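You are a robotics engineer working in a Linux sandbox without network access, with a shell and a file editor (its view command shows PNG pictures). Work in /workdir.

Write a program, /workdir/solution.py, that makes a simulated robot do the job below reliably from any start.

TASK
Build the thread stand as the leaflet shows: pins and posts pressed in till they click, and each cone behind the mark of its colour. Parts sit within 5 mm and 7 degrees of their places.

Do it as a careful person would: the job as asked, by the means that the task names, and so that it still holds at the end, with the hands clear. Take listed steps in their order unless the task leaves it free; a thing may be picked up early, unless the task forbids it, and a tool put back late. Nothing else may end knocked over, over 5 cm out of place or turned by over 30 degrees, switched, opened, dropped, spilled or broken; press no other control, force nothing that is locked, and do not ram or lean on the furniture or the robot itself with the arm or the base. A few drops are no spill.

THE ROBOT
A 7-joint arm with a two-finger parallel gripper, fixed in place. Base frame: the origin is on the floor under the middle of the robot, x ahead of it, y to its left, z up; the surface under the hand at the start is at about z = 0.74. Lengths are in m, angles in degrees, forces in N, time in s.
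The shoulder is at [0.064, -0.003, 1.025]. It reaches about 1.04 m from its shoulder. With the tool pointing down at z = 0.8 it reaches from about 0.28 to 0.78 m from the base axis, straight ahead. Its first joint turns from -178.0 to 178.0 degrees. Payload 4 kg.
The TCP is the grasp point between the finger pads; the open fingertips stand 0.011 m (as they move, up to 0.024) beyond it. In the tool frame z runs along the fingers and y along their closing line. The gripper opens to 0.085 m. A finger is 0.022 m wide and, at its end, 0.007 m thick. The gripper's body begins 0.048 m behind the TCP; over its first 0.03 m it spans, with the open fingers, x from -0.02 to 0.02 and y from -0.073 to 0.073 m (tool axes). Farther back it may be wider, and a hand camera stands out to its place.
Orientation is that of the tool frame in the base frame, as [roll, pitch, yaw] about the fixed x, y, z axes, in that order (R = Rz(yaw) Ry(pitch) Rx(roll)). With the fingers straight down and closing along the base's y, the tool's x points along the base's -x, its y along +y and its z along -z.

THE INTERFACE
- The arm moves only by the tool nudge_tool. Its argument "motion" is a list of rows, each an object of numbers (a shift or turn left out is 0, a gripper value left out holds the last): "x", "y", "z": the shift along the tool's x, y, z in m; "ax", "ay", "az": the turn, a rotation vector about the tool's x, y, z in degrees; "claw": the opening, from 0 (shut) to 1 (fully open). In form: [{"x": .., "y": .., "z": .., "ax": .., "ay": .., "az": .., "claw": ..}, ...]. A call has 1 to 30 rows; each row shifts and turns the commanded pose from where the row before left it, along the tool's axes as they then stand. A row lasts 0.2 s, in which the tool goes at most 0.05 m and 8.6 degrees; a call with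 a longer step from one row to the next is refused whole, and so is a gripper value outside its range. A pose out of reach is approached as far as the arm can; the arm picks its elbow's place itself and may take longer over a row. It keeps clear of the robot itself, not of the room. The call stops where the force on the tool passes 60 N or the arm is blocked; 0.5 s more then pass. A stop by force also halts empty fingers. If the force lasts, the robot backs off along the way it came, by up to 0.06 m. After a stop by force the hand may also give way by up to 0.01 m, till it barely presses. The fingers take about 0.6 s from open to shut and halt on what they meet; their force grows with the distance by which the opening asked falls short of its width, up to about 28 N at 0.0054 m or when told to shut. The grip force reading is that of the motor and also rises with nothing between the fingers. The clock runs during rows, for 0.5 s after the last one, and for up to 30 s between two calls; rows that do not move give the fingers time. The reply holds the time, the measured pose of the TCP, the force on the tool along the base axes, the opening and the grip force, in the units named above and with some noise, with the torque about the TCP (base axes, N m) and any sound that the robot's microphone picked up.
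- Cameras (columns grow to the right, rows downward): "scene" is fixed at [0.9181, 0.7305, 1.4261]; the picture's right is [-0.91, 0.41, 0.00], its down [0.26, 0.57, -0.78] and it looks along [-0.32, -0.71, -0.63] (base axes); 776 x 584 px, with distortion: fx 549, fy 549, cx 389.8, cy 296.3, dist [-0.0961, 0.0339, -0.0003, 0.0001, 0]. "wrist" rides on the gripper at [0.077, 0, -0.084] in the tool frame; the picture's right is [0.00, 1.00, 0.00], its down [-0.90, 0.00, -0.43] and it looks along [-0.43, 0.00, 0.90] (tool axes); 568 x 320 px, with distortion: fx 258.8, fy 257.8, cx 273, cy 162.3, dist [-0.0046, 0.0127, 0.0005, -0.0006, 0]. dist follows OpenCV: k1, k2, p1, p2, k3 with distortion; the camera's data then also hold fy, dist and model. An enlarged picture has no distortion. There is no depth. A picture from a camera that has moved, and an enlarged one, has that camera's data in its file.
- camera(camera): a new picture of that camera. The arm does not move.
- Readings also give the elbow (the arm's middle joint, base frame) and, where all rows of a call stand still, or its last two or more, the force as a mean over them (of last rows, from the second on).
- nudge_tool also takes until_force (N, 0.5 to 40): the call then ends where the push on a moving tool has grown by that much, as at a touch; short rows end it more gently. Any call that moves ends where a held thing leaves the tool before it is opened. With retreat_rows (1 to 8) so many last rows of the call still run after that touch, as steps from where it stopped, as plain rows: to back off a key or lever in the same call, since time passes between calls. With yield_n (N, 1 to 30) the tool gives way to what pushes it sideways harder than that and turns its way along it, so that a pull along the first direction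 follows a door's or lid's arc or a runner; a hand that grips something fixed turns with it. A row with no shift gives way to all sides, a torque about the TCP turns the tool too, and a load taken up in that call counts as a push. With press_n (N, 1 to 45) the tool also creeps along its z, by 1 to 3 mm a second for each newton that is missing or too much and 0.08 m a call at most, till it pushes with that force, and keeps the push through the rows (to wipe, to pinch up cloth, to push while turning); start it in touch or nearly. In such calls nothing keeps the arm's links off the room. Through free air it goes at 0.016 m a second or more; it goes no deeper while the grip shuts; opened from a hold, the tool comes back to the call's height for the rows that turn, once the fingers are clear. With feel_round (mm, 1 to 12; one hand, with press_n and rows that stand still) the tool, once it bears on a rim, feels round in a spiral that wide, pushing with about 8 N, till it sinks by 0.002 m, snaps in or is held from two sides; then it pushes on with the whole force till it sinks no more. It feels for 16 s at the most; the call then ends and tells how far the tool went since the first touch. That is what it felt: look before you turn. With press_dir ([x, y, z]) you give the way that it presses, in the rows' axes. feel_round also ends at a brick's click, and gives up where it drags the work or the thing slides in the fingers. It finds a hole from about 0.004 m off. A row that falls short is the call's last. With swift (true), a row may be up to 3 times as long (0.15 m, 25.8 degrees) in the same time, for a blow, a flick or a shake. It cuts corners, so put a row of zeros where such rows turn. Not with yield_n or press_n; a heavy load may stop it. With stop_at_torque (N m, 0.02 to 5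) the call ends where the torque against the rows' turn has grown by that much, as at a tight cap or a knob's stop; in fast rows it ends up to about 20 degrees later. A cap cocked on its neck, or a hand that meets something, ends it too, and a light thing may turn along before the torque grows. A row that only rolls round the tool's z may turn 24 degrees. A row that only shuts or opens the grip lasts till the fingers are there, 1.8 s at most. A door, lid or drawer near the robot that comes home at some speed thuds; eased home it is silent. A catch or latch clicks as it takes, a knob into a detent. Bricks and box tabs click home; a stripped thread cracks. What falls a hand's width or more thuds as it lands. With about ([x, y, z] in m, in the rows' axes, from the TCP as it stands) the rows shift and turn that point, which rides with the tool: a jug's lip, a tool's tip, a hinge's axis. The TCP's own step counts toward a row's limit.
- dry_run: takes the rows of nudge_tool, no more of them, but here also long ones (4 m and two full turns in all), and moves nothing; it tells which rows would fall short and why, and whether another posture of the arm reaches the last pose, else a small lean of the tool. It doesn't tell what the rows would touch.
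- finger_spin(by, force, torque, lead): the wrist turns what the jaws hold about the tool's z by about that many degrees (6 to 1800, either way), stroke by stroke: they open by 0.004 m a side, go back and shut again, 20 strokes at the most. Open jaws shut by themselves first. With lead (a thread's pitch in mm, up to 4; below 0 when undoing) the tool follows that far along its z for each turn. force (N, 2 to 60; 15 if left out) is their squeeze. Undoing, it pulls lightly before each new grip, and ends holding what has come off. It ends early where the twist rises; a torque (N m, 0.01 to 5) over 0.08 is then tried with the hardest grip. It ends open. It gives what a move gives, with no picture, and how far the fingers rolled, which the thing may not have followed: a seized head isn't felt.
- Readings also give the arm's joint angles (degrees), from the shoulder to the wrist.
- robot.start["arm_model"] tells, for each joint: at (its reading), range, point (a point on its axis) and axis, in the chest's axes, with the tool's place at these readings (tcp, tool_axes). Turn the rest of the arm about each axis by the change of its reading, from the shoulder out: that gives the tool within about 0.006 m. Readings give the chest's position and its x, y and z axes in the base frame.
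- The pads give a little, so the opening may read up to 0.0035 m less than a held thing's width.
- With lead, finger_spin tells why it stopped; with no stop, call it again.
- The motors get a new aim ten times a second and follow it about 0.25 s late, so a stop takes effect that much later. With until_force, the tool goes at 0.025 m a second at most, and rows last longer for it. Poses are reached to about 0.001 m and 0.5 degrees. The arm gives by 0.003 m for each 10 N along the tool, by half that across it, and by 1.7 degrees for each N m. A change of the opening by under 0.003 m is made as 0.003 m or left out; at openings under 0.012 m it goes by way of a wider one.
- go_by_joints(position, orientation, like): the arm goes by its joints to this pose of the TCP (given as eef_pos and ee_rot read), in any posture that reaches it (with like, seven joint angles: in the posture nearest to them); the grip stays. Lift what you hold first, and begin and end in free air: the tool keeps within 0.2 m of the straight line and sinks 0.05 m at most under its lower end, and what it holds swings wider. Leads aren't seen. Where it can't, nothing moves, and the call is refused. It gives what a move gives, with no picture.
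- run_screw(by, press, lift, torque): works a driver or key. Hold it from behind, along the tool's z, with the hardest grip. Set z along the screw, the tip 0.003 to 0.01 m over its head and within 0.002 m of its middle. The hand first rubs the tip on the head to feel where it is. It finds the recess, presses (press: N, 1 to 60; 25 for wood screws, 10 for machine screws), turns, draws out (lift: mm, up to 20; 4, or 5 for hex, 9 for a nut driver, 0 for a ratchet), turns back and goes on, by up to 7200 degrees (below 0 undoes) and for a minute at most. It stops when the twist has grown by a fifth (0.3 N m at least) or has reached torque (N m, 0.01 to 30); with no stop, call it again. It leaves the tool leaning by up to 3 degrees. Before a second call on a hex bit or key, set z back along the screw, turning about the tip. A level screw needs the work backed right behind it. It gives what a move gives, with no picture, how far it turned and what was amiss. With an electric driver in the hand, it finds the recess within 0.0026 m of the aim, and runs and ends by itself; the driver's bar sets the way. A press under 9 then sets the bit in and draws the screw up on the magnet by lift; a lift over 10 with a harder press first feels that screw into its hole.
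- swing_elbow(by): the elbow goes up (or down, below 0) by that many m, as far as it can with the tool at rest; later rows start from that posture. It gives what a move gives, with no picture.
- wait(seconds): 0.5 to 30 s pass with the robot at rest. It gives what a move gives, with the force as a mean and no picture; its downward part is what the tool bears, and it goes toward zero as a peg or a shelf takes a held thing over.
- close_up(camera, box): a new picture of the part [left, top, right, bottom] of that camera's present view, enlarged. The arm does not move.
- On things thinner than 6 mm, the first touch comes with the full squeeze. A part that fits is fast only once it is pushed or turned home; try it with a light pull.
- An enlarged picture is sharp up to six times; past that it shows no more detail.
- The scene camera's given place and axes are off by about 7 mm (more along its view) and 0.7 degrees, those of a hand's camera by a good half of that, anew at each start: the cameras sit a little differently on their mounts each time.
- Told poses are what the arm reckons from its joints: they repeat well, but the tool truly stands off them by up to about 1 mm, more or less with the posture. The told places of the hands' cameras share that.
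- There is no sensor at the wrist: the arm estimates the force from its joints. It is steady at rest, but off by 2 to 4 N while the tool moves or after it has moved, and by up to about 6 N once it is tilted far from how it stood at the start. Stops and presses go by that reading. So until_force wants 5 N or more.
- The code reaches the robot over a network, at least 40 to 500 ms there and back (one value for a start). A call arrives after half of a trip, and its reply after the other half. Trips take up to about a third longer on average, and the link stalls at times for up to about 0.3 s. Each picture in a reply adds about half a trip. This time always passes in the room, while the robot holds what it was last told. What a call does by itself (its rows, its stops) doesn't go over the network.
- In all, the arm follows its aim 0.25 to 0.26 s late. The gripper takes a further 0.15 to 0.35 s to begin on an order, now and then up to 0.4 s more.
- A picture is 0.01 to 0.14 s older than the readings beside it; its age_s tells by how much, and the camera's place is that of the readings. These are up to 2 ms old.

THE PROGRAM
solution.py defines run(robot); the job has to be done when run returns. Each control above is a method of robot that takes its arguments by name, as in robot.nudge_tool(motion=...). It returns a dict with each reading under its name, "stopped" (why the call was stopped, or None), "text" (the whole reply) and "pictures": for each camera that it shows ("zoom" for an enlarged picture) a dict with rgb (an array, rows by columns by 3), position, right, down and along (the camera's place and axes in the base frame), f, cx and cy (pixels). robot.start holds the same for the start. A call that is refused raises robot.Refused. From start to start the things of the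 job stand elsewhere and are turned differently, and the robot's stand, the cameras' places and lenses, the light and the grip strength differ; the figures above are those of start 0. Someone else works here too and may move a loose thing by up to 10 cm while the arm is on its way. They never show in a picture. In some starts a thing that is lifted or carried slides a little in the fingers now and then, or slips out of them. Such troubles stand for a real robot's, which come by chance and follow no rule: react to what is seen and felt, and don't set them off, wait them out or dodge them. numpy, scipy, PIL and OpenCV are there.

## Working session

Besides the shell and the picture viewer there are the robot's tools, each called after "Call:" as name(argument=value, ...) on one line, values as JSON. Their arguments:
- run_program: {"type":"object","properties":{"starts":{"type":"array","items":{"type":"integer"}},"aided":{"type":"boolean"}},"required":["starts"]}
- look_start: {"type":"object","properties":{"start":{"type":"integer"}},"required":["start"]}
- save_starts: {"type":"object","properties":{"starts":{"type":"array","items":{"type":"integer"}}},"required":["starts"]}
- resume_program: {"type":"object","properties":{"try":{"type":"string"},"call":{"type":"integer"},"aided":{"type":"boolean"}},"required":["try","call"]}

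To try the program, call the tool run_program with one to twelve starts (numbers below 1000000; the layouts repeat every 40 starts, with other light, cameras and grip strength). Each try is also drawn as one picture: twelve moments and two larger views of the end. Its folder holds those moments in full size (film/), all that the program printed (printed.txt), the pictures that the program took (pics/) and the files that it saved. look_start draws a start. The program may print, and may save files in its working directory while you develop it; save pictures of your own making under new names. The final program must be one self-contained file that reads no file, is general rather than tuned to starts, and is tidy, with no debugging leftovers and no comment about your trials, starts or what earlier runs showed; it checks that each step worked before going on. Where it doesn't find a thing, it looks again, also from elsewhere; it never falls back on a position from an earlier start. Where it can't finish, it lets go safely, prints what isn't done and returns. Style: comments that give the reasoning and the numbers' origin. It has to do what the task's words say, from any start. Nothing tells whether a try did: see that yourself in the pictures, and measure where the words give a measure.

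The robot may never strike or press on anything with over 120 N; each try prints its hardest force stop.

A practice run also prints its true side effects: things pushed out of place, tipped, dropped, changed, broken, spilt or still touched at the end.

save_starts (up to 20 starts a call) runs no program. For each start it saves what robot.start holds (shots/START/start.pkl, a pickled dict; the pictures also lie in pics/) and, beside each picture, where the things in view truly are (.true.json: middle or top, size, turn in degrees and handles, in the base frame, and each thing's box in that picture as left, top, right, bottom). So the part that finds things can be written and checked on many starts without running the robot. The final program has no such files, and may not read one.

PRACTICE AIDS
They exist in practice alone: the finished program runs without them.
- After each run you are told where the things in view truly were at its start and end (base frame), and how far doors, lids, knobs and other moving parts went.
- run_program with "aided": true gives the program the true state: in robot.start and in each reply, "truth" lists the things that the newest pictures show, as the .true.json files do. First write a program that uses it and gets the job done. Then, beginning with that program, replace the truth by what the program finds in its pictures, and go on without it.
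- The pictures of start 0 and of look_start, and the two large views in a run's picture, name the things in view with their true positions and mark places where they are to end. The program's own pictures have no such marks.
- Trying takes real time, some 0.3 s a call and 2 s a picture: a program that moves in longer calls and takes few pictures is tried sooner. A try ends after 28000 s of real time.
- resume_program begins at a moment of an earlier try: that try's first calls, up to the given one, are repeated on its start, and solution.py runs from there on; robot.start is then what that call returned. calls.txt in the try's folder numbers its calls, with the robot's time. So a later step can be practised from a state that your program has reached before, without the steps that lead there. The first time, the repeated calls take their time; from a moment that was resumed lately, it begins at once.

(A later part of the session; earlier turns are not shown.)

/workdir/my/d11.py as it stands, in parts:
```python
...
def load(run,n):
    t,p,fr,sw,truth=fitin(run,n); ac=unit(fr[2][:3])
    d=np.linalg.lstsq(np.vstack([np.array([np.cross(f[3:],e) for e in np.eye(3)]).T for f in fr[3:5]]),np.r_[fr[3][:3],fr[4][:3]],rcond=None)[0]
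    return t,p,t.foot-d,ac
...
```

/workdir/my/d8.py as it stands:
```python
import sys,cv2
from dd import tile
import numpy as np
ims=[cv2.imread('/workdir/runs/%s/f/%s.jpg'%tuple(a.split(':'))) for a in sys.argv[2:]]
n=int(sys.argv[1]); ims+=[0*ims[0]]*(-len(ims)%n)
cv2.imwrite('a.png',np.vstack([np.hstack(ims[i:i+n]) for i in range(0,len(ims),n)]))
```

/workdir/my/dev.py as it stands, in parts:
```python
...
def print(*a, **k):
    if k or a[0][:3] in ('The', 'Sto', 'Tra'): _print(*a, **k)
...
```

Call:
run_program(starts=[1,2,3,5], aided=true)

```text
start 1: the program ran to its end; ended at 404 s after 221 calls; force stops 0; side effects: none; picture: runs/030_start1/film.png
truly, at the start (base frame, m): thread stand base middle [0.75, -0.01, 0.751], turned 90.0 degrees; felted saucer middle [0.75, -0.225, 0.753], turned 90.0 degrees; cone holder middle [0.75, 0.247, 0.768], turned 90.0 degrees; red overlocker cone middle [0.66, 0.327, 0.803], turned 90.0 degrees; felted saucer middle [0.66, -0.225, 0.753], turned 90.0 degrees; cone holder middle [0.66, 0.247, 0.768], turned 90.0 degrees; yellow overlocker cone middle [0.57, 0.327, 0.803], turned 90.0 degrees; felted saucer middle [0.57, -0.225, 0.753], turned 90.0 degrees; cone holder middle [0.57, 0.247, 0.768], turned 90.0 degrees; blue overlocker cone middle [0.75, 0.327, 0.803], turned 90.0 degrees; thread guide middle [0.66, -0.365, 0.761], turned 180.0 degrees; spool pin middle [0.75, 0.187, 0.81], turned 90.0 degrees; spool pin middle [0.66, 0.187, 0.81], turned 90.0 degrees; spool pin middle [0.57, 0.187, 0.81], turned 90.0 degrees; tall post middle [0.69, -0.305, 0.864], turned 90.0 degrees; tall post middle [0.59, -0.305, 0.864], turned 90.0 degrees
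truly, at the end (base frame, m): thread stand base middle [0.685, -0.01, 0.751], turned 90.0 degrees; felted saucer middle [0.75, -0.225, 0.753], turned 90.0 degrees; cone holder middle [0.75, 0.247, 0.768], turned 90.0 degrees; red overlocker cone middle [0.66, 0.327, 0.803], turned 90.0 degrees; felted saucer middle [0.66, -0.225, 0.753], turned 90.0 degrees; cone holder middle [0.66, 0.247, 0.768], turned 90.0 degrees; yellow overlocker cone middle [0.57, 0.327, 0.803], turned 90.0 degrees; felted saucer middle [0.57, -0.225, 0.753], turned 90.0 degrees; cone holder middle [0.57, 0.247, 0.768], turned 90.0 degrees; blue overlocker cone middle [0.75, 0.327, 0.803], turned 90.0 degrees; thread guide middle [0.66, -0.365, 0.761], turned 180.0 degrees; spool pin middle [0.681, -0.01, 0.811], turned 66.0 degrees; spool pin middle [0.681, 0.068, 0.812], turned 75.0 degrees; spool pin middle [0.681, -0.088, 0.811], turned 75.0 degrees; tall post middle [0.681, -0.145, 0.865], turned 120.0 degrees; tall post middle [0.681, 0.125, 0.865], turned 124.0 degrees
The thread stand is built.

start 2: the program ran to its end; ended at 1063 s after 557 calls; force stops 0; side effects: none; picture: runs/030_start2/film.png
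truly, at the start (base frame, m): thread stand base middle [0.75, -0.01, 0.751], turned 90.0 degrees; felted saucer middle [0.75, -0.225, 0.753], turned 90.0 degrees; cone holder middle [0.75, 0.247, 0.768], turned 90.0 degrees; red overlocker cone middle [0.66, 0.327, 0.803], turned 90.0 degrees; felted saucer middle [0.66, -0.225, 0.753], turned 90.0 degrees; cone holder middle [0.66, 0.247, 0.768], turned 90.0 degrees; yellow overlocker cone middle [0.57, 0.327, 0.803], turned 90.0 degrees; felted saucer middle [0.57, -0.225, 0.753], turned 90.0 degrees; cone holder middle [0.57, 0.247, 0.768], turned 90.0 degrees; blue overlocker cone middle [0.75, 0.327, 0.803], turned 90.0 degrees; thread guide middle [0.66, -0.365, 0.761], turned 180.0 degrees; spool pin middle [0.75, 0.187, 0.81], turned 90.0 degrees; spool pin middle [0.66, 0.187, 0.81], turned 90.0 degrees; spool pin middle [0.57, 0.187, 0.81], turned 90.0 degrees; tall post middle [0.69, -0.305, 0.864], turned 90.0 degrees; tall post middle [0.59, -0.305, 0.864], turned 90.0 degrees
truly, at the end (base frame, m): thread stand base middle [0.689, -0.01, 0.751], turned 90.0 degrees; felted saucer middle [0.75, -0.225, 0.753], turned 90.0 degrees; cone holder middle [0.75, 0.247, 0.768], turned 90.0 degrees; red overlocker cone middle [0.66, 0.327, 0.803], turned 90.0 degrees; felted saucer middle [0.66, -0.225, 0.753], turned 90.0 degrees; cone holder middle [0.66, 0.247, 0.768], turned 90.0 degrees; yellow overlocker cone middle [0.57, 0.327, 0.803], turned 90.0 degrees; felted saucer middle [0.57, -0.225, 0.753], turned 90.0 degrees; cone holder middle [0.57, 0.247, 0.768], turned 90.0 degrees; blue overlocker cone middle [0.75, 0.327, 0.803], turned 90.0 degrees; thread guide middle [0.66, -0.365, 0.761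], turned 180.0 degrees; spool pin middle [0.719, 0.078, 0.766], turned -23.0 degrees; spool pin middle [0.685, 0.068, 0.811], turned 75.0 degrees; spool pin middle [0.685, -0.088, 0.811], turned 154.0 degrees; tall post middle [0.685, -0.145, 0.865], turned 120.0 degrees; tall post middle [0.685, 0.125, 0.865], turned 123.0 degrees
The thread stand is built.

start 3: the program ran to its end; ended at 337 s after 230 calls; force stops 0; side effects: ts pin0 is still touched; picture: runs/030_start3/film.png
truly, at the start (base frame, m): thread stand base middle [0.75, -0.01, 0.751], turned 90.0 degrees; felted saucer middle [0.75, -0.225, 0.753], turned 90.0 degrees; cone holder middle [0.75, 0.247, 0.768], turned 90.0 degrees; red overlocker cone middle [0.66, 0.327, 0.803], turned 90.0 degrees; felted saucer middle [0.66, -0.225, 0.753], turned 90.0 degrees; cone holder middle [0.66, 0.247, 0.768], turned 90.0 degrees; yellow overlocker cone middle [0.57, 0.327, 0.803], turned 90.0 degrees; felted saucer middle [0.57, -0.225, 0.753], turned 90.0 degrees; cone holder middle [0.57, 0.247, 0.768], turned 90.0 degrees; blue overlocker cone middle [0.75, 0.327, 0.803], turned 90.0 degrees; thread guide middle [0.66, -0.365, 0.761], turned 180.0 degrees; spool pin middle [0.75, 0.187, 0.81], turned 90.0 degrees; spool pin middle [0.66, 0.187, 0.81], turned 90.0 degrees; spool pin middle [0.57, 0.187, 0.81], turned 90.0 degrees; tall post middle [0.69, -0.305, 0.864], turned 90.0 degrees; tall post middle [0.59, -0.305, 0.864], turned 90.0 degrees
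truly, at the end (base frame, m): thread stand base middle [0.688, -0.01, 0.751], turned 90.0 degrees; felted saucer middle [0.75, -0.225, 0.753], turned 90.0 degrees; cone holder middle [0.75, 0.247, 0.768], turned 90.0 degrees; red overlocker cone middle [0.66, 0.327, 0.803], turned 90.0 degrees; felted saucer middle [0.66, -0.225, 0.753], turned 90.0 degrees; cone holder middle [0.66, 0.247, 0.768], turned 90.0 degrees; yellow overlocker cone middle [0.57, 0.327, 0.803], turned 90.0 degrees; felted saucer middle [0.57, -0.225, 0.753], turned 90.0 degrees; cone holder middle [0.57, 0.247, 0.768], turned 90.0 degrees; blue overlocker cone middle [0.75, 0.327, 0.803], turned 90.0 degrees; thread guide middle [0.66, -0.365, 0.761], turned 180.0 degrees; spool pin middle [0.692, -0.097, 0.874], turned 25.0 degrees; spool pin middle [0.685, 0.068, 0.811], turned 75.0 degrees; spool pin middle [0.57, 0.187, 0.81], turned 90.0 degrees; tall post middle [0.69, -0.305, 0.864], turned 90.0 degrees; tall post middle [0.59, -0.305, 0.864], turned 90.0 degrees
Stopped, because the pin could not be put in place. Not in place: pin, pin, post, post.
The hand stays where it is, because there is no clear way.

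start 5: the program ran to its end; ended at 452 s after 238 calls; force stops 0; side effects: ts pin0 is still touched; picture: runs/030_start5/film.png
truly, at the start (base frame, m): thread stand base middle [0.75, -0.01, 0.751], turned 90.0 degrees; felted saucer middle [0.75, -0.225, 0.753], turned 90.0 degrees; cone holder middle [0.75, 0.247, 0.768], turned 90.0 degrees; red overlocker cone middle [0.66, 0.327, 0.803], turned 90.0 degrees; felted saucer middle [0.66, -0.225, 0.753], turned 90.0 degrees; cone holder middle [0.66, 0.247, 0.768], turned 90.0 degrees; yellow overlocker cone middle [0.57, 0.327, 0.803], turned 90.0 degrees; felted saucer middle [0.57, -0.225, 0.753], turned 90.0 degrees; cone holder middle [0.57, 0.247, 0.768], turned 90.0 degrees; blue overlocker cone middle [0.75, 0.327, 0.803], turned 90.0 degrees; thread guide middle [0.66, -0.365, 0.761], turned 180.0 degrees; spool pin middle [0.75, 0.187, 0.81], turned 90.0 degrees; spool pin middle [0.66, 0.187, 0.81], turned 90.0 degrees; spool pin middle [0.57, 0.187, 0.81], turned 90.0 degrees; tall post middle [0.69, -0.305, 0.864], turned 90.0 degrees; tall post middle [0.59, -0.305, 0.864], turned 90.0 degrees
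truly, at the end (base frame, m): thread stand base middle [0.688, -0.01, 0.751], turned 90.0 degrees; felted saucer middle [0.75, -0.225, 0.753], turned 90.0 degrees; cone holder middle [0.75, 0.247, 0.768], turned 90.0 degrees; red overlocker cone middle [0.66, 0.327, 0.803], turned 90.0 degrees; felted saucer middle [0.66, -0.225, 0.753], turned 90.0 degrees; cone holder middle [0.66, 0.247, 0.768], turned 90.0 degrees; yellow overlocker cone middle [0.57, 0.327, 0.803], turned 90.0 degrees; felted saucer middle [0.57, -0.225, 0.753], turned 90.0 degrees; cone holder middle [0.57, 0.247, 0.768], turned 90.0 degrees; blue overlocker cone middle [0.75, 0.327, 0.803], turned 90.0 degrees; thread guide middle [0.66, -0.365, 0.761], turned 180.0 degrees; spool pin middle [0.702, 0.138, 1.009], turned 147.0 degrees; spool pin middle [0.684, 0.068, 0.811], turned 75.0 degrees; spool pin middle [0.685, -0.01, 0.811], turned 75.0 degrees; tall post middle [0.69, -0.305, 0.864], turned 90.0 degrees; tall post middle [0.59, -0.305, 0.864], turned 90.0 degrees
Stopped, because the pin could not be put in place. Not in place: pin, post, post.
The hand stays where it is, because there is no clear way.
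```

```bash
cd /workdir/runs; for r in 030_start*; do echo == $r; grep -a '!!\|XX\|~moved\|examine \|put_down\| take \|look_for\|INJ\|thud\|Error\|install' $r/log.txt | cut -c1-150 | head -40; done
```

```text
== 030_start1
  111 c51 take True yaw 15 t0 15 w 0.0076 [-2.8, 47.1, -38.6, 78.2, 38.0, 51.4, -28.4] cpu 0.7
  139 c70 install pin 0.078 [-11.7, 36.6, -31.9, 90.5, 39.3, 37.8, -38.7] cpu 2.3
  154 c77 take True yaw 15 t0 15 w 0.0076 [1.0, 57.9, -38.2, 54.0, 37.6, 62.3, -18.8] cpu 0.7
  157 c79    . INJECTED: the held thing left the tool  [0.7512, 0.1871, 0.9747] F [-0.3, 0.6, -0.6] w 0.0
  157 c79 !! insert it slipped out of the fingers [0.7512 0.1871 0.9747] [3.0, 54.3, -38.8, 43.5, 34.3, 74.5, -14.2]
  164 c85 look_for pin [0.7542 0.1883 0.8103] cpu 1.5
  183 c92 take True yaw 15 t0 15 w 0.0081 [3.4, 62.4, -38.4, 42.2, 35.7, 72.0, -13.9] cpu 0.8
  217 c114 install pin 0.0 [-23.0, 36.9, -34.8, 91.4, 36.6, 36.0, -27.4] cpu 4.8
  234 c122 take True yaw 15 t0 15 w 0.0076 [-3.2, 37.6, -38.0, 97.0, 38.8, 42.1, -38.0] cpu 0.8
  264 c141 install pin -0.078 [-32.1, 38.1, -36.2, 89.9, 33.1, 36.1, -16.6] cpu 2.4
  283 c150 take True yaw -30 t0 20 w 0.0100 [-48.9, 34.1, -32.6, 79.9, 25.3, 52.1, -18.3] cpu 0.9
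  286 c152    . INJECTED: the held thing left the tool  [0.5898, -0.3041, 1.0168] F [-0.3, 1.4, 0.9] w 0.0
  286 c152 !! insert it slipped out of the fingers [ 0.5898 -0.3041  1.0168] [-49.0, 32.6, -33.2, 76.4, 23.8, 56.7, -16.7]
  292 c160 look_for post [ 0.5877 -0.2974  0.8641] cpu 1.5
  316 c170 take True yaw -30 t0 20 w 0.0100 [-45.8, 30.4, -30.3, 86.8, 29.8, 46.4, -24.8] cpu 0.9
  350 c191 install post 0.135 [-7.6, 32.7, -38.0, 77.2, 34.9, 55.7, -36.4] cpu 5.6
  368 c199 take True yaw -30 t0 20 w 0.0100 [-37.9, 45.9, -30.5, 57.3, 28.6, 62.6, -19.8] cpu 0.9
  400 c220 install post -0.135 [-41.0, 34.7, -43.6, 76.0, 25.1, 53.4, -2.7] cpu 3.1
== 030_start2
   91 c49 take True yaw 15 t0 15 w 0.0077 [-2.5, 46.9, -38.1, 78.5, 37.9, 51.1, -28.4] cpu 0.7
  116 c71 install pin 0.078 [-12.1, 37.0, -32.2, 89.9, 38.9, 38.1, -37.7] cpu 2.2
  128 c78 take True yaw 15 t0 15 w 0.0077 [1.0, 57.9, -37.7, 54.2, 37.1, 62.1, -18.4] cpu 0.7
  132 c81    . INJECTED: the held thing left the tool  [0.729, 0.1341, 1.0039] F [-0.2, 2.0, 0.6] w 0.0
  132 c81 !! insert it slipped out of the fingers [0.729  0.1341 1.0039] [-3.6, 48.3, -40.1, 51.2, 33.1, 73.7, -16.4]
  146 c89  e40 examine pin False 0.00 0.00 1 [ 0.7008 -0.3584  0.748 ] lean 90 err [  15.8 -426.4  -63. ] tilt 0
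  148 c91  e41 examine pin False 0.00 0.00 1 [ 0.6213 -0.3599  0.748 ] lean 90 err [ -63.7 -427.9  -63. ] tilt 0
  151 c93  e42 examine pin False 0.29 0.33 1 [ 0.7781 -0.3548  0.7481] lean 90 err [  59.1 -432.8  -17.9] tilt 90
  173 c103  e49 examine pin True 0.65 0.66 3 [0.72   0.0804 0.7624] lean 89 err [ 1.   2.4 -3.6] tilt 90
  173 c103 look_for pin [0.72   0.0804 0.7624] cpu 13.8
  190 c110 take True yaw 15 t0 15 w 0.0077 [-1.3, 36.3, -34.3, 97.4, 35.2, 40.8, -34.9] cpu 0.7
  193 c112 !! insert it slipped out of the fingers [0.6329 0.0555 0.914 ] [-15.9, 38.0, -35.4, 87.8, 30.4, 48.1, -23.9]
  194 c113    ~moved spool pin [0.525 0.015 0.744] tilt 90 tcp [0.6329 0.0555 0.914 ]
  196 c114    ~moved spool pin [0.508 0.01  0.744] tilt 90 tcp [0.6332 0.0556 0.9143]
  213 c125  e63 examine pin True 0.67 0.62 3 [0.509  0.0089 0.7459] lean 92 err [ 1.  -1.1  1.9] tilt 90
  213 c125 look_for pin [0.509  0.0089 0.7459] cpu 9.2
  224 c128 !! take it is no longer where it was [ 0.5121 -0.0034  0.8256] [-54.7, 76.3, -68.5, 82.0, 22.7, 71.5, 98.9]
  252 c143  e74 examine pin False 0.58 0.58 3 [0.509  0.0103 0.7467] lean 91 err [1.  0.3 2.7] tilt 90
  259 c145  e75 examine pin False 0.30 0.39 1 [ 0.7796 -0.3547  0.7477] lean 90 err [  60.6 -432.7  -18.3] tilt 90
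  261 c147  e76 examine pin False 0.00 0.00 1 [ 0.7238 -0.3587  0.748 ] lean 90 err [ 215.8 -368.7    4. ] tilt 90
  278 c155  e77 examine pin True 0.68 0.67 3 [0.5083 0.0103 0.7446] lean 89 err [0.3 0.3 0.6] tilt 90
  278 c155 look_for pin [0.5083 0.0103 0.7446] cpu 19.4
  289 c158 !! take it is no longer where it was [ 0.5114 -0.0025  0.8254] [-41.8, 59.5, -34.3, 83.1, -10.1, 68.5, 125.6]
  307 c167  e88 examine pin False 0.00 0.00 1 [ 0.6365 -0.3591  0.748 ] lean 90 err [ 128.5 -369.1    4. ] tilt 90
  308 c169  e89 examine pin False 0.00 0.00 1 [ 0.5765 -0.3591  0.748 ] lean 90 err [  68.5 -369.1    4. ] tilt 90
  311 c171  e90 examine pin False 0.00 0.00 1 [ 0.7445 -0.3591  0.748 ] lean 90 err [  59.5 -427.1  -63. ] tilt 0
  327 c179  e91 examine pin True 0.66 0.67 3 [0.5078 0.0128 0.7448] lean 90 err [-0.2  2.8  0.8] tilt 90
  327 c179 look_for pin [0.5078 0.0128 0.7448] cpu 12.6
  338 c182 !! take it is no longer where it was [ 0.5152 -0.0156  0.8261] [-47.2, 63.6, -45.2, 81.4, 0.9, 69.0, 117.5]
  362 c195  e102 examine pin True 0.66 0.68 3 [0.5085 0.0099 0.7452] lean 91 err [ 0.5 -0.1  1.2] tilt 90
  362 c195 look_for pin [0.5085 0.0099 0.7452] cpu 9.7
  374 c198 !! take it is no longer where it was [ 0.5119 -0.0028  0.8261] [-50.9, 68.5, -56.3, 82.9, 11.0, 68.2, 108.0]
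  391 c207  e113 examine pin False 0.00 0.00 1 [ 0.5759 -0.3588  0.748 ] lean 90 err [  67.9 -368.8    4. ] tilt 90
  393 c209  e114 examine pin False 0.00 0.00 1 [ 0.6374 -0.3588  0.748 ] lean 90 err [ 129.4 -368.8    4. ] tilt 90
  395 c211  e115 examine pin False 0.00 0.00 1 [ 0.7454 -0.3588  0.748 ] lean 90 err [  60.4 -426.8  -63. ] tilt 0
  411 c219  e116 examine pin False 0.60 0.60 3 [0.508  0.0116 0.7447] lean 89 err [-0.   1.6  0.7] tilt 90
  419 c221  e117 examine pin False 0.17 0.18 1 [ 0.7673 -0.6244  0.7476] lean 87 err [ 259.3 -634.4    3.6] tilt 90
  429 c227  e118 examine pin False 0.29 0.32 3 [ 0.605  -0.6499  0.7504] lean 86 err [  97.  -659.9    6.4] tilt 90
  458 c239  e128 examine pin False 0.58 0.61 3 [0.5083 0.0101 0.7446] lean 89 err [0.3 0.1 0.6] tilt 90
  472 c245  e129 examine pin False 0.00 0.00 3 [ 0.5154 -0.0359  0.7301] lean 89 err [  7.4 -45.9 -13.9] tilt 90
== 030_start3
   88 c49 take True yaw 15 t0 15 w 0.0076 [-2.5, 47.1, -38.1, 78.0, 37.8, 51.4, -28.4] cpu 0.7
  114 c74 install pin 0.078 [-12.3, 37.1, -32.9, 90.1, 40.5, 38.3, -38.9] cpu 2.2
  127 c81 take True yaw 15 t0 15 w 0.0076 [1.0, 57.9, -37.6, 54.3, 36.9, 61.8, -18.3] cpu 0.7
  130 c83    . INJECTED: the held thing left the tool  [0.7509, 0.1874, 1.0024] F [0.6, -0.2, -0.8] w 0.0
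  130 c83 !! insert it slipped out of the fingers [0.7509 0.1874 1.0024] [3.5, 53.9, -40.4, 39.3, 35.0, 78.8, -13.0]
  151 c98  e43 examine pin False 0.00 0.00 3 [0.8281 0.1401 0.7524] lean 76 err [ 20.1 -13.9  -5.6] tilt 104
  173 c112  e54 examine pin False 0.44 0.45 3 [0.6543 0.1586 0.7433] lean 90 err [ 84.3 -28.4 -66.7] tilt 0
  180 c114  e55 examine pin False 0.09 0.06 1 [ 0.7508 -0.3597  0.7482] lean 90 err [  65.8 -427.7  -62.8] tilt 0
  193 c120  e56 examine pin True 0.71 0.65 3 [0.8076 0.1534 0.7587] lean 76 err [-0.4 -0.6  0.7] tilt 104
  193 c120 look_for pin [0.8076 0.1534 0.7587] cpu 24.3
  211 c129 take True yaw -33 t0 -45 w 0.0076 [19.6, 62.8, -6.0, 54.9, 40.8, 50.5, -78.0] cpu 1.2
  253 c161 !! insert it does not click [ 0.6655 -0.0245  0.8533] [-34.5, 67.2, -34.0, 54.3, -12.5, 77.1, -69.8]
  297 c198 !! insert it does not click [ 0.6658 -0.0192  0.8399] [-33.0, 66.6, -32.3, 55.7, -11.9, 74.8, -69.6]
  329 c225 !! insert the arm did not get there: it fell short [ 0.698  -0.1157  0.8284] [-25.1, 85.9, -25.5, 2.6, -8.8, 110.9, -63.2]
  333 c226 !! insert there is no clear way [ 0.6947 -0.112   0.8567] [-24.8, 84.5, -35.8, 1.3, 0.5, 113.8, -65.2]
  334 c227 !! insert there is no clear way [ 0.6947 -0.112   0.8578] [-24.8, 84.4, -35.8, 1.3, 0.5, 113.8, -65.3]
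  335 c228 !! insert there is no clear way [ 0.6949 -0.1112  0.8586] [-25.1, 84.0, -35.5, 2.4, 0.2, 113.2, -65.4]
  336 c229 !! insert there is no clear way [ 0.6947 -0.1113  0.8595] [-24.9, 84.0, -35.5, 2.0, 0.2, 113.5, -65.4]
  337 c230 !! install the pin could not be put in place [ 0.6948 -0.1114  0.8598] [-25.1, 83.8, -35.5, 2.6, 0.1, 113.1, -65.5]
  337 c230 XX pin the pin could not be put in place
== 030_start5
  104 c52 take True yaw 15 t0 15 w 0.0075 [-2.2, 47.1, -37.8, 78.4, 38.2, 51.0, -29.2] cpu 0.6
  133 c74 install pin 0.078 [-10.5, 36.4, -30.2, 90.4, 38.4, 37.3, -38.2] cpu 2.2
  148 c81 take True yaw 15 t0 15 w 0.0075 [1.4, 57.9, -37.1, 53.7, 36.1, 62.4, -17.6] cpu 0.7
  152 c83    . INJECTED: the held thing left the tool  [0.7499, 0.1884, 1.0037] F [-1.7, 1.5, -0.9] w 0.0
  152 c83 !! insert it slipped out of the fingers [0.7499 0.1884 1.0037] [4.5, 53.4, -37.4, 38.8, 32.3, 78.9, -11.8]
  168 c93  e47 examine pin False 0.36 0.33 1 [0.7035 0.1446 0.7476] lean 90 err [ -7.5   8.6 -21.4] tilt 93
  172 c95  e48 examine pin False 0.27 0.27 1 [0.653  0.1507 0.7347] lean 84 err [-58.   14.7 -34.3] tilt 93
  184 c101  e49 examine pin False 0.31 0.29 3 [0.7456 0.187  0.756 ] lean 90 err [ 34.6  51.  -13. ] tilt 93
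  201 c110  e59 examine pin False 0.00 0.00 1 [ 0.698 -0.358  0.748] lean 90 err [  14. -427.  -63.] tilt 0
  204 c112  e60 examine pin False 0.00 0.00 1 [ 0.5975 -0.358   0.748 ] lean 90 err [ -86.5 -427.   -63. ] tilt 0
  207 c114  e61 examine pin False 0.19 0.00 1 [ 0.7753 -0.3556  0.7491] lean 90 err [  91.3 -424.6  -61.9] tilt 0
  230 c126  e67 examine pin False 0.00 0.00 3 [0.4746 0.024  0.7126] lean 89 err [ -95.4 -163.   -97.4] tilt 0
  238 c128  e68 examine pin False 0.25 0.24 1 [ 0.8627 -0.6617  0.7516] lean 93 err [ 178.7 -730.7  -59.4] tilt 0
  250 c134  e69 examine pin False 0.00 0.30 3 [ 0.5982 -0.645   0.7555] lean 86 err [ -85.8 -714.   -55.5] tilt 0
  288 c150 look_for pin None cpu 38.2
  306 c157 take True yaw 15 t0 15 w 0.0075 [11.7, 32.5, -13.8, 97.6, 15.5, 36.5, -18.7] cpu 0.7
  338 c180 install pin 0.0 [-8.7, 33.0, -11.5, 91.2, 11.3, 32.1, -7.8] cpu 41.4
  354 c191  e106 examine pin False 0.00 0.00 1 [ 0.5753 -0.3582  0.748 ] lean 90 err [-109.7 -348.2  -63. ] tilt 1
  356 c193  e107 examine pin False 0.00 0.00 1 [ 0.6383 -0.3582  0.748 ] lean 90 err [ -46.7 -348.2  -63. ] tilt 1
  359 c195  e108 examine pin False 0.00 0.00 1 [ 0.7343 -0.3582  0.748 ] lean 90 err [  49.3 -348.2  -63. ] tilt 1
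  372 c203  e113 examine pin False 0.31 0.29 1 [ 0.7196 -0.6375  0.7427] lean 81 err [  34.6 -627.5  -68.3] tilt 1
  383 c209  e114 examine pin False 0.00 0.33 3 [ 0.6051 -0.6532  0.7496] lean 90 err [ -79.9 -643.2  -61.4] tilt 1
  390 c211  e115 examine pin False 0.25 0.22 1 [ 0.8602 -0.6614  0.7509] lean 92 err [ 175.2 -651.4  -60.1] tilt 1
  417 c222  e125 examine pin True 0.73 0.81 3 [0.7103 0.1362 0.7689] lean 93 err [-0.7  0.2 -0.1] tilt 93
  417 c222 look_for pin [0.7103 0.1362 0.7689] cpu 25.1
  437 c230 take False yaw 54 t0 90 w 0.0072 [7.1, 65.9, -20.2, 40.9, 17.4, 73.2, 33.5] cpu 1.3
  437 c230 !! put_down there is no room to put it down [0.7324 0.1668 0.8126] [7.1, 65.9, -20.2, 40.9, 17.4, 73.2, 33.5]
  440 c231 !! insert the hand has no room at its place [0.733  0.1673 0.8533] [7.5, 64.0, -20.3, 37.3, 16.8, 78.5, 34.1]
  442 c232 !! insert the hand has no room at its place [0.7337 0.168  0.8942] [8.3, 62.9, -20.2, 31.9, 16.3, 84.7, 34.9]
  444 c233 !! insert the hand has no room at its place [0.7334 0.1688 0.9343] [9.4, 62.7, -19.9, 24.6, 16.0, 91.9, 36.0]
  446 c234 !! insert the hand has no room at its place [0.7333 0.1696 0.9745] [11.5, 64.8, -19.1, 11.7, 16.0, 102.0, 37.8]
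  448 c235 !! insert the hand has no room at its place [0.7318 0.1694 0.9927] [13.1, 67.7, -18.4, 1.1, 16.3, 109.0, 39.5]
  449 c236 !! insert the hand has no room at its place [0.7301 0.1695 1.0009] [13.1, 67.0, -18.3, 1.1, 16.2, 109.4, 39.5]
  450 c237 !! insert the hand has no room at its place [0.7276 0.169  1.0089] [13.1, 66.3, -18.3, 1.1, 16.2, 109.9, 39.4]
  452 c238 !! install the pin could not be put in place [0.7242 0.1686 1.0172] [13.2, 65.6, -16.6, 1.1, 14.4, 110.5, 39.4]
  452 c238 XX pin the pin could not be put in place
```

```bash
cd /workdir/runs; grep -a '!!\|XX\|~moved\|examine .* True\|put_down\| take \|look_for\|INJ\|thud\|Error\|install\|measure_loose pin\|gauge\|held' 030_start2/log.txt | cut -c1-150 | tail -n +20 | head -50; echo; grep -a -A60 'c120 look_for' 030_start3/log.txt | grep -av 'check_base\|find_hole' | cut -c1-150 | head -48
```

```text
  289 c158  f78 measure_loose pin q 0.45 [0.4899 0.071  0.7451] d [-0.4  0.9 -0.3] lean 90.8 err [-1.6  0.7  0.3] tilt 90
  289 c158 !! take it is no longer where it was [ 0.5114 -0.0025  0.8254] [-41.8, 59.5, -34.3, 83.1, -10.1, 68.5, 125.6]
  327 c179  e91 examine pin True 0.66 0.67 3 [0.5078 0.0128 0.7448] lean 90 err [-0.2  2.8  0.8] tilt 90
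  327 c179 look_for pin [0.5078 0.0128 0.7448] cpu 12.6
  338 c182  f92 measure_loose pin q 0.41 [0.4895 0.0725 0.7433] d [-0.7 -0.3 -1.6] lean 90.1 err [-2.1  2.2 -0.9] tilt 90
  338 c182 !! take it is no longer where it was [ 0.5152 -0.0156  0.8261] [-47.2, 63.6, -45.2, 81.4, 0.9, 69.0, 117.5]
  362 c195  e102 examine pin True 0.66 0.68 3 [0.5085 0.0099 0.7452] lean 91 err [ 0.5 -0.1  1.2] tilt 90
  362 c195 look_for pin [0.5085 0.0099 0.7452] cpu 9.7
  374 c198  f103 measure_loose pin q 0.49 [0.4905 0.0677 0.745 ] d [ 0.1 -2.  -0.8] lean 90.6 err [-0.9 -2.5  0.4] tilt 90
  374 c198 !! take it is no longer where it was [ 0.5119 -0.0028  0.8261] [-50.9, 68.5, -56.3, 82.9, 11.0, 68.2, 108.0]
  517 c265 look_for pin None cpu 44.0
  534 c273  e146 examine pin True 0.65 0.64 3 [0.5083 0.0096 0.7438] lean 90 err [ 0.3 -0.4 -0.2] tilt 90
  534 c273 look_for pin [0.5083 0.0096 0.7438] cpu 8.1
  545 c276  f147 measure_loose pin q 0.54 [0.4931 0.0686 0.7417] d [-0.2 -1.6 -1.9] lean 89.8 err [ 0.2 -2.1 -2.1] tilt 90
  548 c278  f148 measure_loose pin q 0.82 [0.4919 0.0708 0.7401] d [-0.5  2.4 -1.6] lean 89.9 err [-0.6  0.3 -3.7] tilt 90
  548 c278 !! take the hand cannot get at it [0.5096 0.0023 0.8264] [-23.7, 40.9, -36.9, 102.6, 32.3, 47.5, 75.1]
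  636 c318  e172 examine pin True 0.68 0.67 3 [0.7185 0.0761 0.7614] lean 89 err [-0.5 -1.9 -4.6] tilt 90
  636 c318 look_for pin [0.7185 0.0761 0.7614] cpu 28.5
  662 c331  e183 examine pin True 0.64 0.65 3 [0.5087 0.0103 0.7465] lean 91 err [0.7 0.3 2.5] tilt 90
  662 c331 look_for pin [0.5087 0.0103 0.7465] cpu 8.3
  672 c334  f184 measure_loose pin q 0.49 [0.4944 0.071  0.7455] d [-1.6 -0.5 -0.2] lean 89.2 err [0.5 0.2 2.3] tilt 90
  672 c334 !! take it is no longer where it was [ 0.5117 -0.0027  0.826 ] [-44.8, 61.3, -41.8, 83.4, -2.4, 67.3, 119.5]
  675 c336 !! install the pin could not be put in place [ 0.5118 -0.0026  0.8667] [-45.4, 57.4, -43.2, 82.7, -3.8, 70.9, 117.7]
  675 c336 XX pin the pin could not be put in place
  675 c336 XX skipped pin
  694 c347  e194 examine pin True 0.66 0.66 3 [0.5078 0.0091 0.7416] lean 89 err [-0.2 -0.9 -2.4] tilt 90
  694 c347 look_for pin [0.5078 0.0091 0.7416] cpu 7.6
  704 c350  f195 measure_loose pin q 0.90 [0.4914 0.0723 0.7408] d [-0.5  2.8 -1.5] lean 90.6 err [-1.1  1.8 -3.9] tilt 90
  704 c350 !! take the hand cannot get at it [ 0.5125 -0.0125  0.8257] [-28.0, 42.7, -40.4, 101.5, 34.3, 49.2, 75.8]
  735 c367  e207 examine pin True 0.69 0.69 3 [0.5078 0.0126 0.7451] lean 90 err [-0.2  2.6  1.1] tilt 90
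  735 c367 look_for pin [0.5078 0.0126 0.7451] cpu 8.4
  745 c370  f208 measure_loose pin q 0.46 [0.4904 0.0698 0.746 ] d [ 0.4 -2.7  0.5] lean 90.3 err [-1.1 -0.5  1.7] tilt 90
  745 c370 !! take it is no longer where it was [ 0.5141 -0.0165  0.8265] [-49.6, 66.5, -51.4, 80.9, 6.8, 69.9, 112.8]
  774 c385  e219 examine pin True 0.63 0.60 3 [0.5086 0.0099 0.7459] lean 90 err [ 0.6 -0.1  1.9] tilt 90
  774 c385 look_for pin [0.5086 0.0099 0.7459] cpu 7.7
  784 c388  f220 measure_loose pin q 0.48 [0.4926 0.071  0.7448] d [-1.   0.4 -1.2] lean 90.1 err [-0.3  0.3  0.7] tilt 90
  784 c388 !! take it is no longer where it was [ 0.5111 -0.0019  0.8256] [-50.8, 68.6, -56.8, 83.0, 11.8, 68.3, 107.4]
  815 c405  e232 examine pin True 0.69 0.69 3 [0.5085 0.0101 0.7453] lean 89 err [0.5 0.1 1.3] tilt 90
  815 c405 look_for pin [0.5085 0.0101 0.7453] cpu 8.0
  826 c408  f233 measure_loose pin q 0.53 [0.4919 0.0724 0.7448] d [-1.3  1.7 -1.2] lean 90.7 err [-0.9  1.8  0.1] tilt 90
  827 c410  f234 measure_loose pin q 0.47 [0.4895 0.0716 0.7445] d [ 0.5 -0.1 -0.3] lean 90.7 err [-1.8  1.3 -0.2] tilt 90
  827 c410 !! take it is no longer where it was [ 0.5105 -0.0011  0.8263] [-53.4, 73.0, -64.8, 83.2, 19.6, 69.7, 100.7]
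  865 c431  e247 examine pin True 0.67 0.66 3 [0.5068 0.0143 0.7428] lean 91 err [-1.2  4.3 -1.2] tilt 90
  865 c431 look_for pin [0.5068 0.0143 0.7428] cpu 10.2
  876 c434  f248 measure_loose pin q 0.51 [0.4904 0.0692 0.7412] d [ 0.9 -5.2 -1. ] lean 89.4 err [-1.2 -1.1 -2.1] tilt 90
  879 c436  f249 measure_loose pin q 0.93 [0.4921 0.069  0.7406] d [-0.2 -0.7 -0.7] lean 89.4 err [-0.4 -1.5 -2.8] tilt 90
  888 c441  h250 held pin q 0.90 [ 0.3 -0.   0.5] twist 0.1  err [ 0.4 -1.8 -2.4] tilt 90
  888 c441 take False yaw 104 t0 -90 w 0.0077 [-35.2, 50.4, -50.0, 101.0, 48.6, 52.8, 67.6] cpu 1.0
  899 c446  h251 held pin q 0.79 [0.1 0.  0.1] twist 0.0  err [-1.9  1.1 -2.1] tilt 91
  907 c450 put_down (array([ 0.5782, -0.0107,  0.7441]), 90, -45, [-4.6, 41.2, -11.9, 97.4, 11.6, 42.4, -58.2]) cpu 0.9

  193 c120 look_for pin [0.8076 0.1534 0.7587] cpu 24.3
  201 c122  f57 measure_loose pin q 0.70 [0.8581 0.1198 0.7439] d [-0.3 -0.4  0.2] lean 76.1 err [-0.7 -1.   0.9] tilt 104
  202 c124  f58 measure_loose pin q 0.73 [0.8581 0.12   0.7442] d [0.1 0.2 0.3] lean 76.1 err [-0.6 -0.8  1.2] tilt 104
  207 c125    . touch  [0.7998, 0.1589, 0.7736] F [-0.6, -1.4, 0.5] w 0.0223
  211 c129  h59 held pin q 0.82 [-0.1  0.7  0. ] twist 0.1  err [-0.3 -0.3  1.2] tilt 104
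  211 c129 take True yaw -33 t0 -45 w 0.0076 [19.6, 62.8, -6.0, 54.9, 40.8, 50.5, -78.0] cpu 1.2
  220 c135  h62 held pin q 0.79 [-0.   0.1 -0.2] twist 0.1  err [-0.8 -1.7 -0.7] tilt 180
  229 c141    . touch  [0.6842, -0.023, 0.8237] F [0.5, -0.2, 3.7] w 0.0076
  250 c158    . touch  [0.6649, -0.0245, 0.8236] F [1.6, -1.0, 3.0] w 0.0076
  251 c159    . touch  [0.6654, -0.0242, 0.8235] F [1.1, -0.4, 3.5] w 0.0076
  253 c161  h63 held pin q 0.74 [ 1.6  0.2 10.2] twist 0.5 ~slid err [-1.4  1.4 -3.9] tilt 180
  253 c161 gauge 0.0 ~slid [0.0386 0.0009 0.0484] cpu 0.7
  253 c161 !! insert it does not click [ 0.6655 -0.0245  0.8533] [-34.5, 67.2, -34.0, 54.3, -12.5, 77.1, -69.8]
  257 c166  h66 held pin q 0.67 [ 0.2 -0.6  0.4] twist 1.9  err [-0.8 -6.3  0.6] tilt 179
  264 c171    . touch  [0.6836, -0.0184, 0.824] F [0.4, -0.1, 3.2] w 0.0076
  266 c173  h67 held pin q 0.70 [ 0.1  0.5 -0.1] twist 0.0  err [-0.6 -6.3  0.2] tilt 178
  273 c178    . touch  [0.6843, -0.0198, 0.8099] F [1.3, -0.7, 4.6] w 0.0076
  294 c195    . touch  [0.6655, -0.0189, 0.8101] F [0.8, 0.4, 4.2] w 0.0076
  295 c196    . touch  [0.6657, -0.019, 0.8101] F [0.9, 0.2, 2.5] w 0.0076
  297 c198  h68 held pin q 0.59 [1.8 0.2 9.6] twist 0.4 ~slid err [-1.3 -4.8 -3.2] tilt 175
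  297 c198 gauge 0.0 ~slid [0.0311 0.001  0.0368] cpu 0.6
  297 c198 !! insert it does not click [ 0.6658 -0.0192  0.8399] [-33.0, 66.6, -32.3, 55.7, -11.9, 74.8, -69.6]
  300 c203  h71 held pin q 0.58 [ 0.  -2.3  0.1] twist 0.0  err [  3.1 -11.5   0.6] tilt 174
  308 c209    . touch  [0.6823, -0.0135, 0.8099] F [0.8, -0.3, 2.4] w 0.0076
  310 c211  h72 held pin q 0.41 [-0. -0. -0.] twist 0.0 ~slid err [  3.3 -12.3   0.3] tilt 174
  316 c216    . touch  [0.6828, -0.015, 0.8099] F [1.3, -1.8, 4.5] w 0.0076
  318 c218  h73 held pin q 0.67 [ 0.2 -0.3 22.9] twist 2.8 ~slid err [  3.7 -11.8  23.2] tilt 175
  323 c221    . touch  [0.6644, -0.015, 0.8105] F [2.8, -0.4, 1.7] w 0.0076
  324 c222    . touch  [0.6645, -0.0152, 0.8105] F [2.4, -0.5, 1.6] w 0.0076
  326 c224  h74 held pin q 0.82 [ 0.1 -0.1  8.4] twist 0.5 ~slid err [  3.6 -11.   32.2] tilt 171
  326 c224 gauge 0.0 ~slid [-0.0539 -0.0035  0.1062] cpu 0.6
  329 c225 !! insert the arm did not get there: it fell short [ 0.698  -0.1157  0.8284] [-25.1, 85.9, -25.5, 2.6, -8.8, 110.9, -63.2]
  333 c226 !! insert there is no clear way [ 0.6947 -0.112   0.8567] [-24.8, 84.5, -35.8, 1.3, 0.5, 113.8, -65.2]
  334 c227 !! insert there is no clear way [ 0.6947 -0.112   0.8578] [-24.8, 84.4, -35.8, 1.3, 0.5, 113.8, -65.3]
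  335 c228 !! insert there is no clear way [ 0.6949 -0.1112  0.8586] [-25.1, 84.0, -35.5, 2.4, 0.2, 113.2, -65.4]
  336 c229 !! insert there is no clear way [ 0.6947 -0.1113  0.8595] [-24.9, 84.0, -35.5, 2.0, 0.2, 113.5, -65.4]
  337 c230 !! install the pin could not be put in place [ 0.6948 -0.1114  0.8598] [-25.1, 83.8, -35.5, 2.6, 0.1, 113.1, -65.5]
  337 c230 XX pin the pin could not be put in place
```

View /workdir/runs/030_start3/film.png

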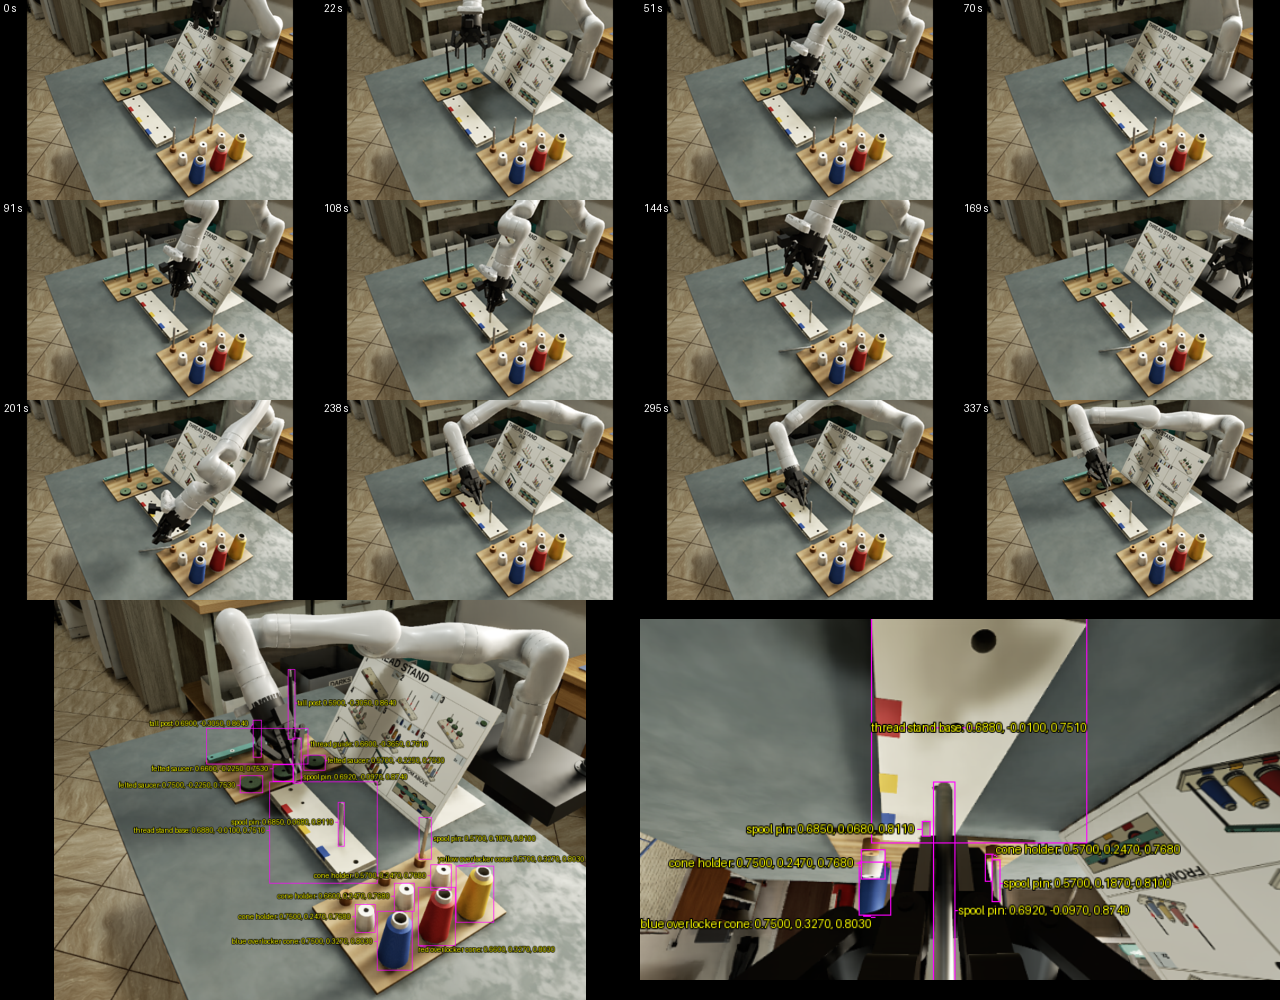

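```bash
cd /workdir/runs; grep -a -A28 'c450 put_down' 030_start2/log.txt | grep -av 'check_base\|find_hole' | cut -c1-150; python - <<'EOF'
import json,glob
f=sorted(glob.glob('/workdir/shots/*/pics/*scene.true.json')+glob.glob('/workdir/start0/pics/*.true.json'))[:1]
print(f)
for t in json.load(open(f[0])) if f else []:
    if isinstance(t,dict) and ('pin' in t['name'] or 'post' in t['name']): print(t)
EOF
ls /workdir/runs/030_start3 /workdir/runs/030_start3/film; ls /workdir/my/*.png
```

```text
  907 c450 put_down (array([ 0.5782, -0.0107,  0.7441]), 90, -45, [-4.6, 41.2, -11.9, 97.4, 11.6, 42.4, -58.2]) cpu 0.9
  909 c452  f252 measure_loose pin q 0.67 [ 0.6187 -0.0598  0.7437] d [-3.1 -4.3 -0.5] lean 90.1 err [-5.1 -4.2 -0.4] tilt 90
  911 c454  f253 measure_loose pin q 0.62 [ 0.6188 -0.0601  0.7435] d [ 0.1 -0.3 -0.2] lean 90.1 err [-5.  -4.6 -0.6] tilt 90
  915 c455    . touch  [0.5669, -0.0061, 0.7659] F [0.5, 3.5, 1.8] w 0.0217
  920 c459  h254 held pin q 0.38 [ 0.  -2.4  0. ] twist 0.0 ~slid err [ 0.6  1.6 -0.5] tilt 90
  920 c459 take True yaw -46 t0 -53 w 0.0077 [45.9, 47.4, 40.4, 117.4, 38.0, 7.8, -103.0] cpu 0.9
  928 c464  h257 held pin q 0.63 [ 0.1 -0.2 -0. ] twist 0.0  err [0.5 0.1 0.4] tilt 1
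  936 c469    . touch  [0.6693, -0.1057, 0.8303] F [0.2, 3.8, -4.1] w 0.0077
  941 c474    .  ['heard: snap'] [0.6699, -0.1057, 0.8235] F [-0.1, 3.0, 5.2] w 0.0077
  942 c475 insert -0.078 yaw -130 err [0.4 0.2 0.4] tilt 0 cpu 0.7
  955 c481  f258 is_seated pin q 0.85 [ 0.6843 -0.0884  0.7488] d [0.3 0.3 0.8] lean 0.2 err [-0.6 -0.2  0.3] tilt 0
  955 c481 install pin -0.078 [-30.0, 37.2, -32.0, 89.6, 28.2, 34.9, -12.7] cpu 47.0
  961 c485  f259 measure_loose socket q 0.66 [ 0.589  -0.3058  0.748 ] d [-0.  -0.5  0. ] lean 0.0 
  961 c485  f260 measure_rod post q 0.82 [ 0.589  -0.3057  0.748 ] d [-0.   0.2 -0. ] lean 0.0 err [-1.  -0.6  0.5] tilt 0
  963 c487  f261 measure_loose socket q 0.67 [ 0.5888 -0.3054  0.748 ] d [-0.3  0.3  0. ] lean 0.0 
  963 c487  f262 measure_rod post q 0.82 [ 0.5888 -0.3053  0.748 ] d [ 0.1  0.2 -0. ] lean 0.0 err [-1.2 -0.2  0.5] tilt 0
  970 c490 take True yaw -30 t0 20 w 0.0101 [-46.8, 33.1, -28.2, 80.1, 21.6, 51.3, -15.6] cpu 0.7
  973 c492    . INJECTED: the held thing left the tool  [0.5883, -0.3058, 1.0162] F [-0.1, 1.8, -0.6] w 0.0
  973 c492 !! insert it slipped out of the fingers [ 0.5883 -0.3058  1.0162] [-46.9, 31.7, -28.7, 76.6, 20.2, 55.9, -14.2]
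  979 c497  f263 examine_socket socket q 0.73 [ 0.5891 -0.3055  0.748 ] d [ 0.  -0.2  0. ] lean 0.0 
  979 c497  f264 measure_rod pin q 0.41 [ 0.5887 -0.3051  0.748 ] d [ 4.2 -4.2 -0.2] lean 3.0 err [ -94.  -219.4   -0.6] tilt 0
  979 c497  f265 measure_rod post q 0.65 [ 0.5891 -0.3054  0.748 ] d [ 0.2 -0.1 -0. ] lean 0.0 err [-0.8 -0.5  0.5] tilt 0
  979 c497 survey (0.55, -0.28) gui(660,-365) soc(689,-305) pos(689,-305) red(660,327) yel(570,327) blu(750,327) hol(569,245) hol(659,245) hol(749,246
  979 c497 look_for post [ 0.5892 -0.3055  0.8645] cpu 0.9
  982 c499  f266 measure_loose socket q 0.74 [ 0.589  -0.3054  0.748 ] d [-0.1  0.   0. ] lean 0.0 
  982 c499  f267 measure_rod post q 0.83 [ 0.5891 -0.3052  0.748 ] d [-0.1  0.4 -0. ] lean 0.1 err [-1.  -0.1  0.5] tilt 0
  984 c501  f268 measure_loose socket q 0.70 [ 0.589  -0.3053  0.748 ] d [-0.  -0.1  0. ] lean 0.0 
['/workdir/shots/0/pics/000_scene.true.json']
/workdir/runs/030_start3:
calls.txt
f
film
film.png
log.txt
pics
printed.txt
solution.py

/workdir/runs/030_start3/film:
00_0s.png
01_22s.png
02_51s.png
03_70s.png
04_91s.png
05_108s.png
06_144s.png
07_169s.png
08_201s.png
09_238s.png
10_295s.png
11_337s.png
/workdir/my/a.png
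/workdir/my/leaf.png
/workdir/my/m0.png
/workdir/my/m12.png
/workdir/my/m18.png
/workdir/my/m6.png
/workdir/my/parts.png
/workdir/my/v.png
```

```bash
cd /workdir/my; python d8.py 3 030_start3:58 030_start3:59 030_start3:62 030_start2:148 030_start2:249 030_start2:250
```

```text
(no output)
```

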